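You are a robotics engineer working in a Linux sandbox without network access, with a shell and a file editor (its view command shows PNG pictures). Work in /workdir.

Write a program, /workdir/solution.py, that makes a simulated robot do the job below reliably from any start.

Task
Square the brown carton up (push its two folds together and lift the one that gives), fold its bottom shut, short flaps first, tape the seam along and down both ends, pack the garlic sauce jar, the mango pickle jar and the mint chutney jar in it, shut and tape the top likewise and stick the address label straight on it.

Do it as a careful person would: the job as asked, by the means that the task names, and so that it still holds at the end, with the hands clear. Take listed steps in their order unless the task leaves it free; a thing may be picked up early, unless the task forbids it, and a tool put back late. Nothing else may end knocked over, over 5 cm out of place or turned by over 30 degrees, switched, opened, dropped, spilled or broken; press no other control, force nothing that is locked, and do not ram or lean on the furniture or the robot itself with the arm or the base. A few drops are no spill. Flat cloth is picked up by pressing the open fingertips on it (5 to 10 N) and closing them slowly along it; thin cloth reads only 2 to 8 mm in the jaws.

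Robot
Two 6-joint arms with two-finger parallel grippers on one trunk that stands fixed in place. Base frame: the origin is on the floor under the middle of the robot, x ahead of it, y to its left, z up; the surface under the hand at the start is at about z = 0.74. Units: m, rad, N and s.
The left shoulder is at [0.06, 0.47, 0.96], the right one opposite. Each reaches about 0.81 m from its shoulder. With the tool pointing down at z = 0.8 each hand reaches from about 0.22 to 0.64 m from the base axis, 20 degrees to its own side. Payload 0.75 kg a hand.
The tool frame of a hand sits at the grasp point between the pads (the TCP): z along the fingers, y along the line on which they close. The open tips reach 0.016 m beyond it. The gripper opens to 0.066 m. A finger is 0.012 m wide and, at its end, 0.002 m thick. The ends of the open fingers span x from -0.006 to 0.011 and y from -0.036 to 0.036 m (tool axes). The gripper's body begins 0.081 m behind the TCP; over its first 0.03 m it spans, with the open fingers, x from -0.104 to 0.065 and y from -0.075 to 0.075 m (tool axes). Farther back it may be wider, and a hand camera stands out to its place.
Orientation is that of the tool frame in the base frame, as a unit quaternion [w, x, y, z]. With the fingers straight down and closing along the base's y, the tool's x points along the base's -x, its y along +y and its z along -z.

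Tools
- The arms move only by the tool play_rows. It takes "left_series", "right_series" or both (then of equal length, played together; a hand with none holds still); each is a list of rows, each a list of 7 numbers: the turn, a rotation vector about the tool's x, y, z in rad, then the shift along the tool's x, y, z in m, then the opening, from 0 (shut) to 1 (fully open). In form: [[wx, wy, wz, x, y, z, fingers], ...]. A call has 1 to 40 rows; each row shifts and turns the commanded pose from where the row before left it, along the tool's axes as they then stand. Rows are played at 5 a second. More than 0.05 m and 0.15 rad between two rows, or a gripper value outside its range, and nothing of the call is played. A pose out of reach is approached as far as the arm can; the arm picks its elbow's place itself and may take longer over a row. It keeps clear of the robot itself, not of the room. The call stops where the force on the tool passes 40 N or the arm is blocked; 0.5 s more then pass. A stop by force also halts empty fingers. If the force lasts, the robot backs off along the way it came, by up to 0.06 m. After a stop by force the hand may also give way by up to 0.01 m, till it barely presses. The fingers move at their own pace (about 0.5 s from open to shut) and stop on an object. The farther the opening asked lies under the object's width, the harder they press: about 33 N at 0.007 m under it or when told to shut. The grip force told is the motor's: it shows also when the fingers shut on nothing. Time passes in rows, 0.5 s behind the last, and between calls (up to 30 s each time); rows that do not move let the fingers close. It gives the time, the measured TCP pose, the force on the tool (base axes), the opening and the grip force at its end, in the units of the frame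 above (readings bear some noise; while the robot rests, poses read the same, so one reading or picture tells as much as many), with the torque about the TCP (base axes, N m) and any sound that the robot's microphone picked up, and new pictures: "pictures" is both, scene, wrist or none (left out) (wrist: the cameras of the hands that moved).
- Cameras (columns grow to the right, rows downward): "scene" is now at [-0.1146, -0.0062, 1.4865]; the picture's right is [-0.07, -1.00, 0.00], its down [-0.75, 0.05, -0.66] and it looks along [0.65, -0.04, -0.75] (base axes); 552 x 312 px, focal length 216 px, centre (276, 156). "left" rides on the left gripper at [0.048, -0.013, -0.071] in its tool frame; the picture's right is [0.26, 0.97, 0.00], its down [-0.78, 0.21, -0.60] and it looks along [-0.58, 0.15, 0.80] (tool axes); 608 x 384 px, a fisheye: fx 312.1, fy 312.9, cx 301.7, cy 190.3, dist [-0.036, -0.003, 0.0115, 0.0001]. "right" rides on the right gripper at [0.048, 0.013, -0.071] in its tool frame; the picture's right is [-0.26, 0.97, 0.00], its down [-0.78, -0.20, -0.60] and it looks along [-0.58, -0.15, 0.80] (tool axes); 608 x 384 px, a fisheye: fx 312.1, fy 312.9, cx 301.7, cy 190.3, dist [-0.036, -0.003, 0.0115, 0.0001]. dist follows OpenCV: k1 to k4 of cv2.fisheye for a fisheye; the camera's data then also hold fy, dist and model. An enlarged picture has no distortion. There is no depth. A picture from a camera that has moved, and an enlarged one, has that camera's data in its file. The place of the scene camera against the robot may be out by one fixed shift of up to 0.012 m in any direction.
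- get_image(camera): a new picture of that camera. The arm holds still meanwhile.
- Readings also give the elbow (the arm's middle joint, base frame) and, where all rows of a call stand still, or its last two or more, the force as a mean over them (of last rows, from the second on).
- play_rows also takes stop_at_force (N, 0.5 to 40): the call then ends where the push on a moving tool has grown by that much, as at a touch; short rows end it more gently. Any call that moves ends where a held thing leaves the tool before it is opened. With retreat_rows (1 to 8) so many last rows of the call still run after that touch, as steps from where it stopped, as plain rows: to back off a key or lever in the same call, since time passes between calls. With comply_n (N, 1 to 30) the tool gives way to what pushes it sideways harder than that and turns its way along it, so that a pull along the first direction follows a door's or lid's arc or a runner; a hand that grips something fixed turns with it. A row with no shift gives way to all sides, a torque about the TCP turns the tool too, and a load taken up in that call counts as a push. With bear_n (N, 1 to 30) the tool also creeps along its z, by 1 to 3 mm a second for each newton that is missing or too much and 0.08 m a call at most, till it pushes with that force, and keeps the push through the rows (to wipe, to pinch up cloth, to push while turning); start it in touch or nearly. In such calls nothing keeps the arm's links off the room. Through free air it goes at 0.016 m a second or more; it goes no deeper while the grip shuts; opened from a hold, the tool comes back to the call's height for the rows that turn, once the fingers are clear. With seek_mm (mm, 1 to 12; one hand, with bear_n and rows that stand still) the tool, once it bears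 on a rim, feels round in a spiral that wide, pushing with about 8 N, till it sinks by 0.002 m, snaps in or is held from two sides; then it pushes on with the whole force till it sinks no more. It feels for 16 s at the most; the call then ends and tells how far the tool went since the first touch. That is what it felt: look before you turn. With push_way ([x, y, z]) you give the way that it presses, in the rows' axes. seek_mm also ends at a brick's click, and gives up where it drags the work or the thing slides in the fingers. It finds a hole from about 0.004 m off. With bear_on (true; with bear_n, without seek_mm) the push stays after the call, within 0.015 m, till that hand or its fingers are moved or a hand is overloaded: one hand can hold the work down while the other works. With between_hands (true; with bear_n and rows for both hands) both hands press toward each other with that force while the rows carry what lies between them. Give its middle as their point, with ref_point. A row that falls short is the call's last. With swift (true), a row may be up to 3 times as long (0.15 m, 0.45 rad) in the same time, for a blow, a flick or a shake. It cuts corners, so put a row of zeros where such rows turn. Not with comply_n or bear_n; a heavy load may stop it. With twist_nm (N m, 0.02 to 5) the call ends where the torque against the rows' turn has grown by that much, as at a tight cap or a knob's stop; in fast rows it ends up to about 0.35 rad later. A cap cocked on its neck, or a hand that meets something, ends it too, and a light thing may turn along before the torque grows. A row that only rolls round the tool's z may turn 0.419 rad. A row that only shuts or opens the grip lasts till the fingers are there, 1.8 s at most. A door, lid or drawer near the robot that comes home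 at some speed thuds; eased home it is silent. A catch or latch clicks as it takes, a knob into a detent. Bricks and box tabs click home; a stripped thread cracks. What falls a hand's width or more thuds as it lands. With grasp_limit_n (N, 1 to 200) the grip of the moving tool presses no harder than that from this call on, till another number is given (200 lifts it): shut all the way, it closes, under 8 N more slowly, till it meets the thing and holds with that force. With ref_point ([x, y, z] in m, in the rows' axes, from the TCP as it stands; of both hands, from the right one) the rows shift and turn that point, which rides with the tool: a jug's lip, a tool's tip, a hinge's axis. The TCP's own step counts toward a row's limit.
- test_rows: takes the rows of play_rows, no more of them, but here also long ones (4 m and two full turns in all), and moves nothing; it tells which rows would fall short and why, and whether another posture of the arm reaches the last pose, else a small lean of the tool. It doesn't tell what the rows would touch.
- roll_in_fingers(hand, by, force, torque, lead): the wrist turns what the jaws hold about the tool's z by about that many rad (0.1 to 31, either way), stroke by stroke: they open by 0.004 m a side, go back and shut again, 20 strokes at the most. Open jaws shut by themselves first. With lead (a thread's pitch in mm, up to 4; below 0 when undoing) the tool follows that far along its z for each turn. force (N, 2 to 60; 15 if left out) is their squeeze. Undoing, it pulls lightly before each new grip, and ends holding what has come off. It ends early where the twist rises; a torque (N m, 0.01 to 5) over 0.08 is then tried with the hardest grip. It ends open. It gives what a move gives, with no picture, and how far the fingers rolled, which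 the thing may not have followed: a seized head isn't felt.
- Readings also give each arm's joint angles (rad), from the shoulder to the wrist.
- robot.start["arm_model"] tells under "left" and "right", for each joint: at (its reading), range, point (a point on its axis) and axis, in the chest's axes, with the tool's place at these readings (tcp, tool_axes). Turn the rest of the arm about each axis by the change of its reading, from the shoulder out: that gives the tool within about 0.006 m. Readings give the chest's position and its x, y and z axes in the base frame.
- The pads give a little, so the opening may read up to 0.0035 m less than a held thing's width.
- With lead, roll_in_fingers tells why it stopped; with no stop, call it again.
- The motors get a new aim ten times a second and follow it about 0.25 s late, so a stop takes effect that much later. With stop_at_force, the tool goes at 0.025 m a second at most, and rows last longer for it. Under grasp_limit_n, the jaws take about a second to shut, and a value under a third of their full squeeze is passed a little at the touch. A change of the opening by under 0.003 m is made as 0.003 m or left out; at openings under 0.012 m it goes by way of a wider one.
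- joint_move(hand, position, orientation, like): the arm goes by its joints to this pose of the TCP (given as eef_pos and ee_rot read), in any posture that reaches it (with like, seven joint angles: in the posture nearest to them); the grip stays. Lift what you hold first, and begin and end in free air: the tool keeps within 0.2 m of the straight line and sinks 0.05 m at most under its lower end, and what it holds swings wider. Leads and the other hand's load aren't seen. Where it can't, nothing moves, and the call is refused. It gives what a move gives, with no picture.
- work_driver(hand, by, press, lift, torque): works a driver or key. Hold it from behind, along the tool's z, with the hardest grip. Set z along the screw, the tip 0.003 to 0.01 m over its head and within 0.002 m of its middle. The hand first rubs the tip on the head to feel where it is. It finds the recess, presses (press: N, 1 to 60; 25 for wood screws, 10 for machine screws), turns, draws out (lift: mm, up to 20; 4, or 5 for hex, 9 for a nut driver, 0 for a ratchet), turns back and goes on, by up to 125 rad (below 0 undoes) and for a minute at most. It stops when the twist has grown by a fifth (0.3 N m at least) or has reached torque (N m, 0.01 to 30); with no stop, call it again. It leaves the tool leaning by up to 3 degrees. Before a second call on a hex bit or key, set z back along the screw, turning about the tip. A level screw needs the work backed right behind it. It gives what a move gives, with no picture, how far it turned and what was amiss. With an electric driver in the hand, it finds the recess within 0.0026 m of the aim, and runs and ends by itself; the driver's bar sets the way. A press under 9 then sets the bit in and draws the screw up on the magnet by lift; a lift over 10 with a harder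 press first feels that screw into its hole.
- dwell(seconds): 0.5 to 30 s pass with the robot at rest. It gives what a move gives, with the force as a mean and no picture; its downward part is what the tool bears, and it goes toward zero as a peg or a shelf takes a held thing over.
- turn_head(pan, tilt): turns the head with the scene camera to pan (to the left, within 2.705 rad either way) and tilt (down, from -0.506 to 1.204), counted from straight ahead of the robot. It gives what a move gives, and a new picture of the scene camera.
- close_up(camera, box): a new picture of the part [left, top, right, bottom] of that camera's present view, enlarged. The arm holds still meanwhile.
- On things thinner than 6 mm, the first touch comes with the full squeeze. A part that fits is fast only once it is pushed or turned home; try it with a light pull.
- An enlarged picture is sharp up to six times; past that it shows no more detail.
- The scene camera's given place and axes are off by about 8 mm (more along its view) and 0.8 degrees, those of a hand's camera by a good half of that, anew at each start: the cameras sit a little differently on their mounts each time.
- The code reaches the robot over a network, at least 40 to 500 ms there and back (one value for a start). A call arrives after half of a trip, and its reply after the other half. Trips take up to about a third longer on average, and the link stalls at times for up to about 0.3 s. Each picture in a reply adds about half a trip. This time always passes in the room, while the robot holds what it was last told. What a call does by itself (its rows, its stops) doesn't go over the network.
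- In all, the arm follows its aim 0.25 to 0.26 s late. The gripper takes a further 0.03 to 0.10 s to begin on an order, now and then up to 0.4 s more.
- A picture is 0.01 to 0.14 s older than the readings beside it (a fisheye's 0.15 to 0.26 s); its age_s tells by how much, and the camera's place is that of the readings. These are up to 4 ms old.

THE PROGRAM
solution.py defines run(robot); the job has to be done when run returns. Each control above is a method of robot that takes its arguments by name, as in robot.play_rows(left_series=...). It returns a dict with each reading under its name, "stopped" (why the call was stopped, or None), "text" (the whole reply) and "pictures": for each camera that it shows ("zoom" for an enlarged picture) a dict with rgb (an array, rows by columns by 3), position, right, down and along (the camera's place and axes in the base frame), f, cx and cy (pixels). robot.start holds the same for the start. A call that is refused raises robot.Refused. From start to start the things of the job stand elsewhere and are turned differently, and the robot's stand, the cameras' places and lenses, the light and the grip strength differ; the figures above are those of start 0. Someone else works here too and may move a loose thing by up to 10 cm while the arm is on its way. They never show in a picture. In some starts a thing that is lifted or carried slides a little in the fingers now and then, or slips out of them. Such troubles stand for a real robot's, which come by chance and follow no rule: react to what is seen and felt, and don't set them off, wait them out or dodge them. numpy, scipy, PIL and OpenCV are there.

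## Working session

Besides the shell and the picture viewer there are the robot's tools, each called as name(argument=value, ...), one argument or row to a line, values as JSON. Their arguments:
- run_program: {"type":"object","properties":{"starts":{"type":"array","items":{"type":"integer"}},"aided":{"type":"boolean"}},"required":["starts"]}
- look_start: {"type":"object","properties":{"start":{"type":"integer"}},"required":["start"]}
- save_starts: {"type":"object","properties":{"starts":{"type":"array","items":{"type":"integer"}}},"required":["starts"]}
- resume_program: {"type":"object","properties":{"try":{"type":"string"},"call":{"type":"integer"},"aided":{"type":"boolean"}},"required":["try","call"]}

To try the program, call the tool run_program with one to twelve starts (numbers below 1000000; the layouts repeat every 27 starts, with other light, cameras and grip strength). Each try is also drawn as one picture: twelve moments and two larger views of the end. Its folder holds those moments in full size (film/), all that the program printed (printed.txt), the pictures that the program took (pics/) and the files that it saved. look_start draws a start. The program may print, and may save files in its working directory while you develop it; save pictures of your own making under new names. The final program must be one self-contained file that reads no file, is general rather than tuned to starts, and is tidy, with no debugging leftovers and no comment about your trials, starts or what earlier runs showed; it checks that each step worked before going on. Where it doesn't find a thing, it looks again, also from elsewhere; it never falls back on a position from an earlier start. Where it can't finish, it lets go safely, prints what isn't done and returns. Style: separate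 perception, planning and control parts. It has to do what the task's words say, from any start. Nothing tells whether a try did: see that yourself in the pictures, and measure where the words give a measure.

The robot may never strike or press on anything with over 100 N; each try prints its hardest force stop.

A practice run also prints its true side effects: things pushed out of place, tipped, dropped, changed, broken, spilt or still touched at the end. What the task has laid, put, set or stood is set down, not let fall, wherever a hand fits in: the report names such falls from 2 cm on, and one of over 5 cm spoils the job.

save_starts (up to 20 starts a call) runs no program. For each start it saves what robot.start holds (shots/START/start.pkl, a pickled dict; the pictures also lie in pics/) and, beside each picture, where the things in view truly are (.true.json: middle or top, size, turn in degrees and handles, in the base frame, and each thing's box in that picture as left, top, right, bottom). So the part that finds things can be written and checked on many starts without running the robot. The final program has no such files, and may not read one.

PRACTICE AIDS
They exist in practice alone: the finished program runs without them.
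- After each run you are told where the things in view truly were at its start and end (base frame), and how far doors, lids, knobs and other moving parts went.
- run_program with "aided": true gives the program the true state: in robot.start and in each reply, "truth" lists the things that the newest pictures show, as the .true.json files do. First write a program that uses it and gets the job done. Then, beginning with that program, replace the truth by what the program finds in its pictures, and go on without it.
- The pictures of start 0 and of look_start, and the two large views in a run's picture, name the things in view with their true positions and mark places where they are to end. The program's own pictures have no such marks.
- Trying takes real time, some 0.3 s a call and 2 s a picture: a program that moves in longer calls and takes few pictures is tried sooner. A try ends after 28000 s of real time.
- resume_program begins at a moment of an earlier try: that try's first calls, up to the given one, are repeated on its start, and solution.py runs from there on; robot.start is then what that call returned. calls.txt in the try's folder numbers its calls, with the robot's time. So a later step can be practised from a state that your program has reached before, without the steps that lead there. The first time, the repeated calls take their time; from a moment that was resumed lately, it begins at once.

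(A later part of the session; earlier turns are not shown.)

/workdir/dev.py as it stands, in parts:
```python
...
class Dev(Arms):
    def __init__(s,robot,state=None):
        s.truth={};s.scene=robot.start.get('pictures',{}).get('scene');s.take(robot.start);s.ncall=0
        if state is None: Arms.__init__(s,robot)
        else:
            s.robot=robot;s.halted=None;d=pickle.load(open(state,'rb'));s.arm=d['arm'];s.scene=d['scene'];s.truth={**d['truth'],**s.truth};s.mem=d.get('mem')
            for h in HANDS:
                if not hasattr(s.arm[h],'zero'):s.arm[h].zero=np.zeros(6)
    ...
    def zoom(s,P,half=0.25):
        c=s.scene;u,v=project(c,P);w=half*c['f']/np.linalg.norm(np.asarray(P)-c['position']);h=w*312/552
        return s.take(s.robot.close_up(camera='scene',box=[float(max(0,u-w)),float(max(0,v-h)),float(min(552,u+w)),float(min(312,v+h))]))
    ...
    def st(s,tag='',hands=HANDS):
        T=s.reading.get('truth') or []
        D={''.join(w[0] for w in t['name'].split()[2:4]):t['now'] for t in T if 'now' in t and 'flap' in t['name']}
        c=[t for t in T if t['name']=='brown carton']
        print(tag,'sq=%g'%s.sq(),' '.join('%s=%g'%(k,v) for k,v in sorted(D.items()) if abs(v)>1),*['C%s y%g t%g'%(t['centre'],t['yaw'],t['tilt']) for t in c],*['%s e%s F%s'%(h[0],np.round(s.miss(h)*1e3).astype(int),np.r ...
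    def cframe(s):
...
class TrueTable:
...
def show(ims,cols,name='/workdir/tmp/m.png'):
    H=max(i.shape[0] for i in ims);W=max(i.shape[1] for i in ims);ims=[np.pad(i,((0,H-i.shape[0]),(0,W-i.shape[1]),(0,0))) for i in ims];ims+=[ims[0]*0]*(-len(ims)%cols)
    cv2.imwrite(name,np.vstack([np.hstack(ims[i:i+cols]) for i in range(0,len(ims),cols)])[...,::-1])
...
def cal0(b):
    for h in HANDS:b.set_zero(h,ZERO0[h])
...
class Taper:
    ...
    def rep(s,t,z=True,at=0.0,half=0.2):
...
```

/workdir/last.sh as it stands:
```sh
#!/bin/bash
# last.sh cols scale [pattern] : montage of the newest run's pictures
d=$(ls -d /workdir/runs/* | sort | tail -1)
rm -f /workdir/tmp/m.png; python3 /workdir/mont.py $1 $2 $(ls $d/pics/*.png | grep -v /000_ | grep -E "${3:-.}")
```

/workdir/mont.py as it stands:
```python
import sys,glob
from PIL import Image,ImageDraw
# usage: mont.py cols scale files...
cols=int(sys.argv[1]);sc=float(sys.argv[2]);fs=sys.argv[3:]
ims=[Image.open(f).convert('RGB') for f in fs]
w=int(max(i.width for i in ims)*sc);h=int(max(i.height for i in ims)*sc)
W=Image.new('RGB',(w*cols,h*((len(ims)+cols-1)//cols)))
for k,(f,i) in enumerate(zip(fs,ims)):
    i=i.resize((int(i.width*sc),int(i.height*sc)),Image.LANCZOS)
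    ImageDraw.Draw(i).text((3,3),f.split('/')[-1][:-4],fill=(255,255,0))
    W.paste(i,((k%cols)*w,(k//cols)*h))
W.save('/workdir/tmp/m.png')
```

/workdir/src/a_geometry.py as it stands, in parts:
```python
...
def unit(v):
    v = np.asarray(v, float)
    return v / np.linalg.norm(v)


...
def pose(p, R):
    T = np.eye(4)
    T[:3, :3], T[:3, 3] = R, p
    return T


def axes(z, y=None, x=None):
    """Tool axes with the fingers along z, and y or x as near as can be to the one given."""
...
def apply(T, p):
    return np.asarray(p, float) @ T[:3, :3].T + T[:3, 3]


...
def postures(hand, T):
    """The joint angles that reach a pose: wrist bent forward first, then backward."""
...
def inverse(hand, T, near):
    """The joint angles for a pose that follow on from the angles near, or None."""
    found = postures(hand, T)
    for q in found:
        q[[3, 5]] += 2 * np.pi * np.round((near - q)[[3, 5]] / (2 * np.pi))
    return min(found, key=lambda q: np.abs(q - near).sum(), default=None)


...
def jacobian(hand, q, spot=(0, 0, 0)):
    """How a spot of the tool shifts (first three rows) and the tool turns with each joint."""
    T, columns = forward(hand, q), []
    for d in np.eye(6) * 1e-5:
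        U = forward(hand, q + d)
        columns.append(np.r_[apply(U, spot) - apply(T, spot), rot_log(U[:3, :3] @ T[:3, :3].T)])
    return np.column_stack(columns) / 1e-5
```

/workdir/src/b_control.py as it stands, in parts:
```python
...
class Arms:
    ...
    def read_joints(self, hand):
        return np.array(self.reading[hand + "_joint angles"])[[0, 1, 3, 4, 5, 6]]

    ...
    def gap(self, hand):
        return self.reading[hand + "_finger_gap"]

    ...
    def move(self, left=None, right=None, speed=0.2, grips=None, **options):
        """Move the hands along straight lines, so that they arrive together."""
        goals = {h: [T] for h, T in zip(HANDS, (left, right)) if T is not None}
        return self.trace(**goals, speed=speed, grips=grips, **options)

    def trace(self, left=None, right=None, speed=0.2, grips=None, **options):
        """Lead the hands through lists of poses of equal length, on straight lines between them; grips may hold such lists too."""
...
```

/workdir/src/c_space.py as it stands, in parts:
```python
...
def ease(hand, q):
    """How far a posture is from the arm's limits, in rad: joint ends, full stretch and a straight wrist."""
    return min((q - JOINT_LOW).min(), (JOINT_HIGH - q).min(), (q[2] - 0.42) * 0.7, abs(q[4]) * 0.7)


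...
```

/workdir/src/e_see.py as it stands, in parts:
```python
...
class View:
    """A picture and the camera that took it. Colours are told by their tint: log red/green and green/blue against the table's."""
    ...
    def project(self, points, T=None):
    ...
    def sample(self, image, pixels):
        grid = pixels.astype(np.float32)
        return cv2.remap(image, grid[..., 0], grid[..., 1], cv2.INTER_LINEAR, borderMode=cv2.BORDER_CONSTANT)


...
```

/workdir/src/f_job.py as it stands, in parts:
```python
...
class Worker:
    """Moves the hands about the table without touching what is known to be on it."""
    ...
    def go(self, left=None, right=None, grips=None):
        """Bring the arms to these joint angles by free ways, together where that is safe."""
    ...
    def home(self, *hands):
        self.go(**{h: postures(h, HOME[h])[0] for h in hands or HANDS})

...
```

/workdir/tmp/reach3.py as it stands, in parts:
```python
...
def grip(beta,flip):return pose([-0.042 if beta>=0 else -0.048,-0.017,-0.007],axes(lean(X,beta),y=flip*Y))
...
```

resume_program(
  try="057_start0",
  call=158,
  aided=true,
)

```text
start 0: the program ran to its end; ended at 267 s after 21 calls; force stops 0; side effects: carton back bottom is still touched; carton front bottom is still touched; tape gun is still touched; picture: runs/061_start0/film.png
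truly, at the start (base frame, m): brown carton middle [0.442, -0.068, 0.742], turned -69.0 degrees; garlic sauce jar middle [0.42, 0.348, 0.782], turned -90.0 degrees; brown carton inside top [0.401, -0.085, 0.813], turned -69.0 degrees; mango pickle jar middle [0.42, 0.268, 0.782], turned -90.0 degrees; mint chutney jar middle [0.42, 0.188, 0.782], turned -90.0 degrees; address label middle [0.56, 0.224, 0.815], turned -101.0 degrees; brown carton left bottom flap middle [0.353, -0.066, 0.748], turned to 0.0 degrees (shut 90.0, open 0.0); brown carton front bottom flap middle [0.362, -0.1, 0.742], turned to 0.0 degrees (shut 90.0, open 0.0); brown carton left wall middle [0.429, -0.036, 0.748], turned to 2.0 degrees (shut 90.0, open 0.0); brown carton left top flap middle [0.506, -0.006, 0.748], turned to 0.0 degrees (shut 90.0, open 0.0); brown carton front top flap middle [0.523, -0.037, 0.742], turned to 0.0 degrees (shut 90.0, open 0.0); brown carton back bottom flap middle [0.413, -0.23, 0.751], turned to 0.0 degrees (shut 90.0, open 0.0); brown carton back wall middle [0.493, -0.199, 0.751], turned to 178.0 degrees (shut 90.0, open 0.0); preserves board middle [0.42, 0.268, 0.744], turned -90.0 degrees; brown carton back top flap middle [0.574, -0.167, 0.751], turned to 0.0 degrees (shut 90.0, open 0.0); label feeder middle [0.592, 0.217, 0.777], turned -101.0 degrees
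truly, at the end (base frame, m): brown carton middle [0.352, -0.073, 0.861], turned -96.0 degrees; garlic sauce jar middle [0.42, 0.348, 0.782], turned -90.0 degrees; brown carton inside top [0.423, -0.081, 0.906], turned -96.0 degrees; mango pickle jar middle [0.42, 0.268, 0.782], turned -90.0 degrees; mint chutney jar middle [0.42, 0.188, 0.782], turned -90.0 degrees; address label middle [0.56, 0.224, 0.815], turned -101.0 degrees; brown carton left bottom flap middle [0.429, -0.012, 0.908], turned to 90.0 degrees (shut 90.0, open 0.0); brown carton front bottom flap middle [0.388, -0.077, 0.912], turned to 90.4 degrees (shut 90.0, open 0.0); brown carton back bottom flap middle [0.459, -0.089, 0.912], turned to 90.1 degrees (shut 90.0, open 0.0); red tape gun middle [0.419, -0.116, 1.071], turned -88.0 degrees; brown carton left wall middle [0.434, 0.023, 0.861], turned to 88.0 degrees (shut 90.0, open 0.0); brown carton back wall middle [0.494, -0.093, 0.861], turned to 92.0 degrees (shut 90.0, open 0.0); brown carton right bottom flap middle [0.417, -0.154, 0.908], turned to 90.1 degrees (shut 90.0, open 0.0); brown carton right wall middle [0.412, -0.189, 0.861], turned to 88.0 degrees (shut 90.0, open 0.0); brown carton left top flap middle [0.434, 0.023, 0.779], turned to 0.0 degrees (shut 90.0, open 0.0); brown carton front top flap middle [0.35, -0.073, 0.775], turned to -2.8 degrees (shut 90.0, open 0.0)
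truly, parts that move: brown carton left bottom flap turns from 90 (shut) to 0 (open) degrees: 0 at the start, 0 to 90 on the way, 90 at the end; brown carton front bottom flap turns from 90 (shut) to 0 (open) degrees: 0 at the start, 0 to 90.4 on the way, 90.4 at the end; brown carton left wall turns from 90 (shut) to 0 (open) degrees: 2 at the start, 2 to 88 on the way, 88 at the end; brown carton left top flap turns from 90 (shut) to 0 (open) degrees: 0 at the start, 0 to 0 on the way, 0 at the end; brown carton front top flap turns from 90 (shut) to 0 (open) degrees: 0 at the start, -2.8 to 0 on the way, -2.8 at the end; brown carton back bottom flap turns from 90 (shut) to 0 (open) degrees: 0 at the start, 0 to 90.1 on the way, 90.1 at the end; brown carton back wall turns from 90 (shut) to 0 (open) degrees: 178 at the start, 92 to 178 on the way, 92 at the end; brown carton back top flap turns from 90 (shut) to 0 (open) degrees: 0 at the start, 0 to 0 on the way, 0 at the end
.7, -12.0, -5.8] gap 0.0219
-0.117 lag [ -9   5  14  14  -4 -23] tau [-2.93  1.27  5.67  1.79  1.52 -0.34] F [-6.6, -13.6, -6.1] gap 0.0219
-0.11 lag [-14   6  15  14  -4 -33] tau [-3.63  1.35  6.15  1.86  1.94 -0.53] F [-6.5, -15.4, -6.1] gap 0.0219
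-0.103 lag [-16  10  17  11  -1 -35] tau [-3.99  1.62  6.81  2.05  2.14 -0.65] F [-7.0, -16.9, -6.7] gap 0.0219
-0.096 lag [-14   6  21  13   3 -44] tau [-4.25  1.49  6.65  1.9   2.4  -0.76] F [-6.4, -17.2, -6.2] gap 0.0221
-0.089 lag [-17   7  19  13  -2 -46] tau [-4.13  0.94  6.31  1.84  2.48 -0.67] F [-7.1, -17.5, -5.1] gap 0.0227
-0.08 lag [-17   5  18  18   1 -56] tau [-5.08  1.05  6.71  1.93  2.91 -0.81] F [-6.0, -19.5, -5.2] gap 0.0227
pressed sq=87.9 bb=89.5 fb=90.3 ft=-1.4 lb=90 rb=90 C[0.35, -0.073, 0.861] y-96 t90 l e[ 5 -3 19] F[ 5  0 21] r e[ 1 -6 -6] F[ -6 -20  -5]
     read roller s -0.0955 r -0.0002 up -0.0533 psi 93.8 true s -0.1211 r 0.0036 up -0.0606 beta 19.5
free lag [ -4   4  22  17 -12  17] tau [-4.36  0.98  4.11  2.18  3.52  0.29] F [-5.5, -18.8, -9.3] gap 0.0219
0.03 lag [ -4  18 -17  22   5   2] tau [ 0.42 -0.95 -1.21 -0.36 -0.33  0.18] F [0.9, 3.0, 2.7] gap 0.0219
NOTE ['heard: rip']
0.022 lag [ -3  15 -10  13   7  -2] tau [ 0.98 -0.46 -1.42 -0.44 -0.85  0.03] F [2.0, 5.9, 3.0] gap 0.0219
0.018 lag [ -3  13 -18  11   8 -14] tau [ 1.75 -1.68 -2.45 -0.93 -1.12  0.04] F [1.6, 7.5, 5.8] gap 0.0219
0.014 lag [ -1  11 -22   4  10 -19] tau [ 1.61 -2.53 -2.77 -1.23 -0.87 -0.11] F [1.2, 6.7, 7.5] gap 0.0219
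0.01 lag [ -1   9 -21  -9  10 -24] tau [ 2.81 -4.51 -4.91 -2.46 -1.67 -0.21] F [2.5, 11.5, 13.1] gap 0.0219
0.005 lag [ -1   5 -24 -17  10 -33] tau [ 3.26 -5.2  -5.55 -2.83 -1.93 -0.28] F [2.7, 12.7, 14.9] gap 0.0219
0.0 lag [ -1   0 -26 -23  11 -43] tau [ 3.06 -6.5  -6.21 -3.42 -1.66 -0.47] F [2.6, 12.0, 17.6] gap 0.0219
-0.005 lag [ -1  -4 -30 -26  13 -50] tau [ 2.32 -7.73 -6.51 -3.93 -1.07 -0.61] F [2.3, 9.6, 19.5] gap 0.0219
pressed sq=87.9 bb=90.1 fb=90.4 ft=-1.4 lb=90 rb=90 C[0.35, -0.073, 0.861] y-96 t90 l e[ 6 -3 19] F[10 -4 20] r e[ 0  4 20] F[ 2 10 20]
     read roller s -0.0597 r -0.0075 up 0.0156 psi 58.9 true s -0.0682 r -0.0106 up 0.0133 beta 22.2
l lag [ -9 -28 -12  24  -3  10] tau [ -3.11 -12.57  -9.4    2.34  -2.39   0.13] F [9.8, -3.8, 20.2] gap 0.0653
l lag [ -9 -33 -17  19   5  18] tau [ -2.82 -14.69  -9.78   2.36  -1.77   0.15] F [6.9, -0.7, 24.1] gap 0.0653
l lag [-11 -38 -20  23   6  17] tau [ -4.54 -18.03 -12.32   2.64  -2.42   0.24] F [11.1, -1.4, 30.0] gap 0.0659
```

```bash
cd /workdir && head -12 runs/061_start0/printed.txt; ./last.sh 3 0.8
```

```text
free lag [ -2   7 -14  24  -2 -17] tau [ 0.63 -0.57 -1.04 -0.23  0.02  0.12] F [-0.6, 2.4, 1.7] gap 0.0219
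-0.125 lag [ -6   4  13  12  -9 -11] tau [-2.57  1.02  4.91  1.66  1.19 -0.07] F [-5.7, -12.0, -5.8] gap 0.0219
-0.117 lag [ -9   5  14  14  -4 -23] tau [-2.93  1.27  5.67  1.79  1.52 -0.34] F [-6.6, -13.6, -6.1] gap 0.0219
-0.11 lag [-14   6  15  14  -4 -33] tau [-3.63  1.35  6.15  1.86  1.94 -0.53] F [-6.5, -15.4, -6.1] gap 0.0219
-0.103 lag [-16  10  17  11  -1 -35] tau [-3.99  1.62  6.81  2.05  2.14 -0.65] F [-7.0, -16.9, -6.7] gap 0.0219
-0.096 lag [-14   6  21  13   3 -44] tau [-4.25  1.49  6.65  1.9   2.4  -0.76] F [-6.4, -17.2, -6.2] gap 0.0221
-0.089 lag [-17   7  19  13  -2 -46] tau [-4.13  0.94  6.31  1.84  2.48 -0.67] F [-7.1, -17.5, -5.1] gap 0.0227
-0.08 lag [-17   5  18  18   1 -56] tau [-5.08  1.05  6.71  1.93  2.91 -0.81] F [-6.0, -19.5, -5.2] gap 0.0227
pressed sq=87.9 bb=89.5 fb=90.3 ft=-1.4 lb=90 rb=90 C[0.35, -0.073, 0.861] y-96 t90 l e[ 5 -3 19] F[ 5  0 21] r e[ 1 -6 -6] F[ -6 -20  -5]
     read roller s -0.0955 r -0.0002 up -0.0533 psi 93.8 true s -0.1211 r 0.0036 up -0.0606 beta 19.5
free lag [ -4   4  22  17 -12  17] tau [-4.36  0.98  4.11  2.18  3.52  0.29] F [-5.5, -18.8, -9.3] gap 0.0219
0.03 lag [ -4  18 -17  22   5   2] tau [ 0.42 -0.95 -1.21 -0.36 -0.33  0.18] F [0.9, 3.0, 2.7] gap 0.0219
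```

View /workdir/tmp/m.png

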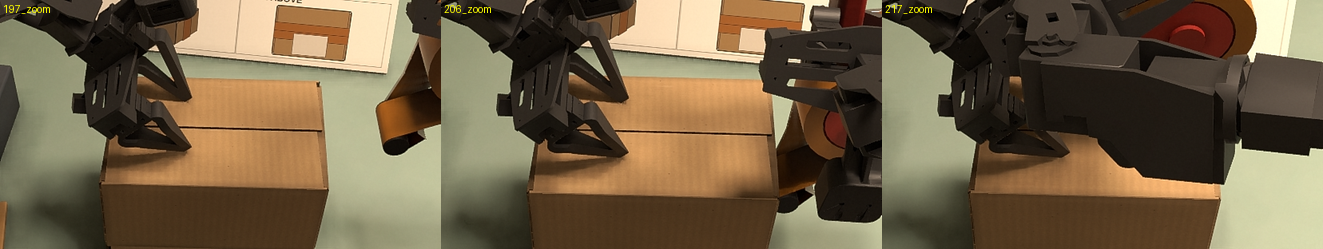

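```bash
cd /workdir && cat > solution.py <<'E'
import sys
sys.path.insert(0,'/workdir')
from dev import *
def run(robot):
    b=Dev(robot,'/workdir/runs/057_start0/held.pkl');H=b.mem['H'];b.verbose=False
    K=pose([0.421,-0.083,0.861],rot(Z,-96));gun=Taper(b,K,H);rep=gun.rep
    def log(t,h='right'):
        r=b.reading;q=b.read_joints(h);qc=inverse(h,b.arm[h].command,q)
        print(t,'lag',((q-qc)*1e3).round().astype(int)[[0,5]],'tau',(jacobian(h,q).T@np.r_[r[h+'_wrist_force'],r[h+'_torque']]).round(2)[[0,5]],b.gap(h),re.findall('heard.*',r['text']))
        return 'rip' in re.sub('grip','',r['text'])
    for psi,up in((97,-0.025),(120,-0.025),(140,-0.025),(140,-0.045),(120,-0.036)):
        b.trace(right=[gun(-0.2,0.0,psi),gun(-0.135,up,psi)]);log(('free',psi,up))
        for a in(-0.121,-0.116,-0.111,-0.105,-0.097,-0.087):
            b.move(right=gun(a,up,psi),speed=0.04)
            if log(a):break
        rep('pressed',at=-0.08)
E
python3 fake.py 0 runs/057_start0/held.pkl 2>&1 | tail -1
```

```text
a_geometry.Trouble: the right hand cannot reach [ 0.392 -0.442  1.005]
```

```bash
cd /workdir && sed -i 's/((97,-0.025),(120,-0.025),(140,-0.025),(140,-0.045),(120,-0.036))/((97,-0.025),(110,-0.025),(125,-0.025),(125,-0.045),(115,-0.036))/; s/b.trace(right=\[gun(-0.2,0.0,psi),gun(-0.135,up,psi)\])/b.trace(right=[gun(-0.15,0.0,110),gun(-0.16,0.07,100),gun(-0.15,0,psi),gun(-0.135,up,psi)])/' solution.py; python3 fake.py 0 runs/057_start0/held.pkl 2>&1 | tail -1
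```

```text
dry run ok: t=43 calls=36
```

resume_program(
  try="057_start0",
  call=158,
  aided=true,
)

```text
start 0: the program ran to its end; ended at 284 s after 33 calls; force stops 0; side effects: carton back bottom is still touched; carton front bottom is still touched; tape gun is still touched; picture: runs/062_start0/film.png
truly, at the start (base frame, m): brown carton middle [0.442, -0.068, 0.742], turned -69.0 degrees; garlic sauce jar middle [0.42, 0.348, 0.782], turned -90.0 degrees; brown carton inside top [0.401, -0.085, 0.813], turned -69.0 degrees; mango pickle jar middle [0.42, 0.268, 0.782], turned -90.0 degrees; mint chutney jar middle [0.42, 0.188, 0.782], turned -90.0 degrees; address label middle [0.56, 0.224, 0.815], turned -101.0 degrees; brown carton left bottom flap middle [0.353, -0.066, 0.748], turned to 0.0 degrees (shut 90.0, open 0.0); brown carton front bottom flap middle [0.362, -0.1, 0.742], turned to 0.0 degrees (shut 90.0, open 0.0); brown carton left wall middle [0.429, -0.036, 0.748], turned to 2.0 degrees (shut 90.0, open 0.0); brown carton left top flap middle [0.506, -0.006, 0.748], turned to 0.0 degrees (shut 90.0, open 0.0); brown carton front top flap middle [0.523, -0.037, 0.742], turned to 0.0 degrees (shut 90.0, open 0.0); brown carton back bottom flap middle [0.413, -0.23, 0.751], turned to 0.0 degrees (shut 90.0, open 0.0); brown carton back wall middle [0.493, -0.199, 0.751], turned to 178.0 degrees (shut 90.0, open 0.0); preserves board middle [0.42, 0.268, 0.744], turned -90.0 degrees; brown carton back top flap middle [0.574, -0.167, 0.751], turned to 0.0 degrees (shut 90.0, open 0.0); label feeder middle [0.592, 0.217, 0.777], turned -101.0 degrees
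truly, at the end (base frame, m): brown carton middle [0.35, -0.073, 0.861], turned -96.0 degrees; garlic sauce jar middle [0.42, 0.348, 0.782], turned -90.0 degrees; brown carton inside top [0.421, -0.08, 0.906], turned -96.0 degrees; mango pickle jar middle [0.42, 0.268, 0.782], turned -90.0 degrees; mint chutney jar middle [0.42, 0.188, 0.782], turned -90.0 degrees; address label middle [0.56, 0.224, 0.815], turned -101.0 degrees; brown carton left bottom flap middle [0.427, -0.012, 0.908], turned to 90.0 degrees (shut 90.0, open 0.0); brown carton front bottom flap middle [0.386, -0.077, 0.912], turned to 90.3 degrees (shut 90.0, open 0.0); brown carton back bottom flap middle [0.457, -0.089, 0.912], turned to 89.7 degrees (shut 90.0, open 0.0); red tape gun middle [0.403, -0.288, 0.975], turned 68.0 degrees; brown carton left wall middle [0.432, 0.024, 0.861], turned to 88.0 degrees (shut 90.0, open 0.0); brown carton back wall middle [0.492, -0.093, 0.861], turned to 92.0 degrees (shut 90.0, open 0.0); brown carton right bottom flap middle [0.415, -0.154, 0.908], turned to 90.0 degrees (shut 90.0, open 0.0); brown carton right wall middle [0.41, -0.189, 0.861], turned to 88.0 degrees (shut 90.0, open 0.0); brown carton left top flap middle [0.432, 0.023, 0.779], turned to 0.0 degrees (shut 90.0, open 0.0); brown carton front top flap middle [0.349, -0.073, 0.775], turned to -1.2 degrees (shut 90.0, open 0.0)
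truly, parts that move: brown carton left bottom flap turns from 90 (shut) to 0 (open) degrees: 0 at the start, 0 to 90 on the way, 90 at the end; brown carton front bottom flap turns from 90 (shut) to 0 (open) degrees: 0 at the start, 0 to 90.3 on the way, 90.3 at the end; brown carton left wall turns from 90 (shut) to 0 (open) degrees: 2 at the start, 2 to 88 on the way, 88 at the end; brown carton left top flap turns from 90 (shut) to 0 (open) degrees: 0 at the start, 0 to 0 on the way, 0 at the end; brown carton front top flap turns from 90 (shut) to 0 (open) degrees: 0 at the start, -1.4 to 0 on the way, -1.2 at the end; brown carton back bottom flap turns from 90 (shut) to 0 (open) degrees: 0 at the start, 0 to 89.7 on the way, 89.7 at the end; brown carton back wall turns from 90 (shut) to 0 (open) degrees: 178 at the start, 92 to 178 on the way, 92 at the end; brown carton back top flap turns from 90 (shut) to 0 (open) degrees: 0 at the start, 0 to 0 on the way, 0 at the end
35] tau [-3.89 -0.62] 0.0219 ['heard: rip']
pressed sq=87.9 bb=89.5 fb=90.3 ft=-1.4 lb=90 rb=90 C[0.35, -0.073, 0.861] y-96 t90 l e[ 5 -3 18] F[ 4 -1 21] r e[ 1 -4 -7] F[ -7 -17  -8]
     read roller s -0.1153 r -0.0000 up -0.0340 psi 94.8 true s -0.1214 r 0.0041 up -0.0367 beta 19.6
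('free', 110, -0.025) lag [-17 -10] tau [-0.09  0.05] 0.0219 ['heard: snap']
-0.121 lag [ -9 -16] tau [-2.19 -0.06] 0.0219 []
-0.116 lag [-11 -20] tau [-2.11 -0.16] 0.0219 []
-0.111 lag [-12 -41] tau [-3.31 -0.43] 0.0219 []
-0.105 lag [-21 -46] tau [-3.38 -0.58] 0.0219 ['heard: rip']
pressed sq=87.9 bb=89.6 fb=90.3 ft=-1.4 lb=90 rb=90 C[0.35, -0.073, 0.861] y-96 t90 l e[ 5 -3 19] F[ 2  1 20] r e[ 2 -5 -6] F[ -9 -15  -5]
     read roller s -0.1169 r -0.0010 up -0.0353 psi 107.5 true s -0.1221 r -0.0004 up -0.0386 beta 20.0
('free', 125, -0.025) lag [ -5 -33] tau [-0.19 -0.01] 0.0219 ['heard: snap']
-0.121 lag [  1 -15] tau [-1.74 -0.14] 0.0219 []
-0.116 lag [ -2 -30] tau [-2.5  -0.31] 0.0219 []
-0.111 lag [ -8 -44] tau [-3.31 -0.6 ] 0.0219 ['heard: rip']
pressed sq=87.9 bb=89.6 fb=90.3 ft=-1.3 lb=90 rb=90 C[0.35, -0.073, 0.861] y-96 t90 l e[ 5 -3 19] F[ 2  2 20] r e[ 1 -2 -5] F[ -9 -15  -4]
     read roller s -0.1177 r -0.0003 up -0.0355 psi 122.7 true s -0.1211 r -0.0025 up -0.0382 beta 20.5
('free', 125, -0.045) lag [-15 -12] tau [-0.34 -0.04] 0.0219 ['heard: snap']
-0.121 lag [-10 -10] tau [-1.57 -0.12] 0.0219 []
-0.116 lag [ -6 -12] tau [-1.77 -0.09] 0.0219 []
-0.111 lag [-10 -31] tau [-3.1  -0.46] 0.0219 []
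-0.105 lag [-13 -49] tau [-3.99 -0.73] 0.0219 []
-0.097 lag [-14 -59] tau [-4.14 -0.84] 0.0227 []
-0.087 lag [-13 -58] tau [-3.61 -0.71] 0.023 []
pressed sq=87.9 bb=89.7 fb=90.3 ft=-1.3 lb=90 rb=90 C[0.35, -0.073, 0.861] y-96 t90 l e[ 5 -3 19] F[ 0  2 19] r e[-1 -5 -6] F[ -9 -15   0]
     read roller s -0.0998 r 0.0011 up -0.0580 psi 121.8 true s -0.1214 r 0.0048 up -0.0764 beta 19.6
('free', 115, -0.036) lag [ 14 -19] tau [0.23 0.05] 0.0221 []
-0.121 lag [  2 -19] tau [-1.97  0.01] 0.0221 []
-0.116 lag [  1 -16] tau [-1.94 -0.09] 0.0221 []
-0.111 lag [  0 -30] tau [-2.4  -0.25] 0.0221 []
-0.105 lag [ -4 -35] tau [-2.89 -0.55] 0.0221 []
-0.097 lag [ -8 -50] tau [-3.79 -0.68] 0.0224 []
-0.087 lag [-12 -62] tau [-4.04 -0.8 ] 0.0227 []
pressed sq=88 bb=89.7 fb=90.3 ft=-1.2 lb=90 rb=90 C[0.35, -0.073, 0.861] y-96 t90 l e[ 5 -3 19] F[ 0  4 19] r e[ 0 -5 -5] F[ -7 -16  -3]
     read roller s -0.1007 r -0.0004 up -0.0465 psi 111.9 true s -0.1219 r -0.0101 up -0.0625 beta 23.9
```

```bash
cd /workdir
cat > solution.py <<'E'
import sys
sys.path.insert(0,'/workdir')
from dev import *
def run(robot):
    b=Dev(robot);cal0(b);tab=TrueTable(b);w=Worker(b,tab);w.home('left')
    c=np.array(b.scene['position']);P=np.array([0.40,-0.2,1.08]);v=unit(P-c);log=[]
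    z=unit(np.cross(v,Z));z=z if z[1]>0 else -z
    for name,R in(('x',axes(z,x=-v)),('y',axes(z,y=v))):
        T=put([0,0,-0.07],P,R);w.go(right=max(postures('right',T),key=lambda q:ease('right',q)))
        for g in(1,0.72,0.3):
            b.grip(right=g);p=b.zoom(P,0.17)['pictures']['zoom'];log.append((name,g,b.pose('right'),p))
    pickle.dump(log,open('log.pkl','wb'))
E
python3 fake.py 0 2>&1 | tail -1
```

```text
dry run ok: t=16 calls=11
```

run_program(
  starts=[0],
  aided=true,
)

```text
start 0: the program ran to its end; ended at 19 s after 17 calls; force stops 0; side effects: none; picture: runs/063_start0/film.png
truly, at the start (base frame, m): brown carton middle [0.442, -0.068, 0.742], turned -69.0 degrees; garlic sauce jar middle [0.42, 0.348, 0.782], turned -90.0 degrees; brown carton inside top [0.401, -0.085, 0.813], turned -69.0 degrees; mango pickle jar middle [0.42, 0.268, 0.782], turned -90.0 degrees; mint chutney jar middle [0.42, 0.188, 0.782], turned -90.0 degrees; address label middle [0.56, 0.224, 0.815], turned -101.0 degrees; brown carton left bottom flap middle [0.353, -0.066, 0.748], turned to 0.0 degrees (shut 90.0, open 0.0); brown carton front bottom flap middle [0.362, -0.1, 0.742], turned to 0.0 degrees (shut 90.0, open 0.0); brown carton left wall middle [0.429, -0.036, 0.748], turned to 2.0 degrees (shut 90.0, open 0.0); brown carton left top flap middle [0.506, -0.006, 0.748], turned to 0.0 degrees (shut 90.0, open 0.0); brown carton front top flap middle [0.523, -0.037, 0.742], turned to 0.0 degrees (shut 90.0, open 0.0); brown carton back bottom flap middle [0.413, -0.23, 0.751], turned to 0.0 degrees (shut 90.0, open 0.0); brown carton back wall middle [0.493, -0.199, 0.751], turned to 178.0 degrees (shut 90.0, open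 0.0); preserves board middle [0.42, 0.268, 0.744], turned -90.0 degrees; brown carton back top flap middle [0.574, -0.167, 0.751], turned to 0.0 degrees (shut 90.0, open 0.0); label feeder middle [0.592, 0.217, 0.777], turned -101.0 degrees
truly, at the end (base frame, m): brown carton middle [0.442, -0.068, 0.742], turned -69.0 degrees; garlic sauce jar middle [0.42, 0.348, 0.782], turned -90.0 degrees; brown carton inside top [0.401, -0.085, 0.813], turned -69.0 degrees; mango pickle jar middle [0.42, 0.268, 0.782], turned -90.0 degrees; mint chutney jar middle [0.42, 0.188, 0.782], turned -90.0 degrees; address label middle [0.56, 0.224, 0.815], turned -101.0 degrees; striped tea towel middle [0.016, 0.63, 0.987], its own corners [[0.157, 0.637, 0.862], [-0.118, 0.643, 0.861], [-0.118, 0.621, 0.87], [0.156, 0.625, 0.869]], 6% lying open; brown carton back wall middle [0.493, -0.199, 0.751], turned to 178.0 degrees (shut 90.0, open 0.0); brown carton back bottom flap middle [0.413, -0.23, 0.751], turned to 0.0 degrees (shut 90.0, open 0.0); brown carton front bottom flap middle [0.362, -0.1, 0.742], turned to 0.0 degrees (shut 90.0, open 0.0); brown carton left bottom flap middle [0.353, -0.066, 0.748], turned to 0.0 degrees (shut 90.0, open 0.0); brown carton left wall middle [0.429, -0.036, 0.748], turned to 2.0 degrees (shut 90.0, open 0.0); brown carton back top flap middle [0.574, -0.167, 0.751], turned to 0.0 degrees (shut 90.0, open 0.0); brown carton front top flap middle [0.523, -0.037, 0.742], turned to 0.0 degrees (shut 90.0, open 0.0); brown carton left top flap middle [0.506, -0.006, 0.748], turned to 0.0 degrees (shut 90.0, open 0.0); preserves board middle [0.42, 0.268, 0.744], turned -90.0 degrees
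truly, parts that move: brown carton left bottom flap turns from 90 (shut) to 0 (open) degrees: 0 at the start, 0 to 0 on the way, 0 at the end; brown carton front bottom flap turns from 90 (shut) to 0 (open) degrees: 0 at the start, 0 to 0 on the way, 0 at the end; brown carton left wall turns from 90 (shut) to 0 (open) degrees: 2 at the start, 2 to 2 on the way, 2 at the end; brown carton left top flap turns from 90 (shut) to 0 (open) degrees: 0 at the start, 0 to 0 on the way, 0 at the end; brown carton front top flap turns from 90 (shut) to 0 (open) degrees: 0 at the start, 0 to 0 on the way, 0 at the end; brown carton back bottom flap turns from 90 (shut) to 0 (open) degrees: 0 at the start, 0 to 0 on the way, 0 at the end; brown carton back wall turns from 90 (shut) to 0 (open) degrees: 178 at the start, 178 to 178 on the way, 178 at the end; brown carton back top flap turns from 90 (shut) to 0 (open) degrees: 0 at the start, 0 to 0 on the way, 0 at the end
```

```bash
cd /workdir && cat > tmp/hand.py <<'E'
import sys;sys.path.insert(0,'/workdir')
from dev import *
L=pickle.load(open('runs/063_start0/log.pkl','rb'));ims=[]
for name,g,T,p in L:
    if g==0.72 and name=='y':continue
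    if g==0.3 and name=='y':continue
    v=View(p,table_tint=np.zeros(2));k=2700
    a,z=np.meshgrid(np.arange(-0.125,0.125,1/k),np.arange(-0.2,0.03,1/k))
    P=np.dstack([a*(name=='y'),a*(name=='x'),z]);im=v.sample(v.rgb,v.project(apply(T,P)));im=(255*(im/255.)**0.6).astype(np.uint8).copy()
    for t in np.arange(-0.12,0.125,0.02):
        x=int((t+0.125)*k);im[::3,x]=(255,0,0) if abs(t)>1e-6 else (0,0,255);cv2.putText(im,'%d'%round(t*1e3),(x+2,12),0,0.4,(255,255,0))
    for t in np.arange(-0.18,0.03,0.02):
        y=int((t+0.2)*k);im[y,::3]=(255,0,0);cv2.putText(im,'%d'%round(t*1e3),(2,y-2),0,0.4,(255,255,0))
    ims.append(im)
show(ims,2)
E
python3 tmp/hand.py
```

```text
(no output)
```

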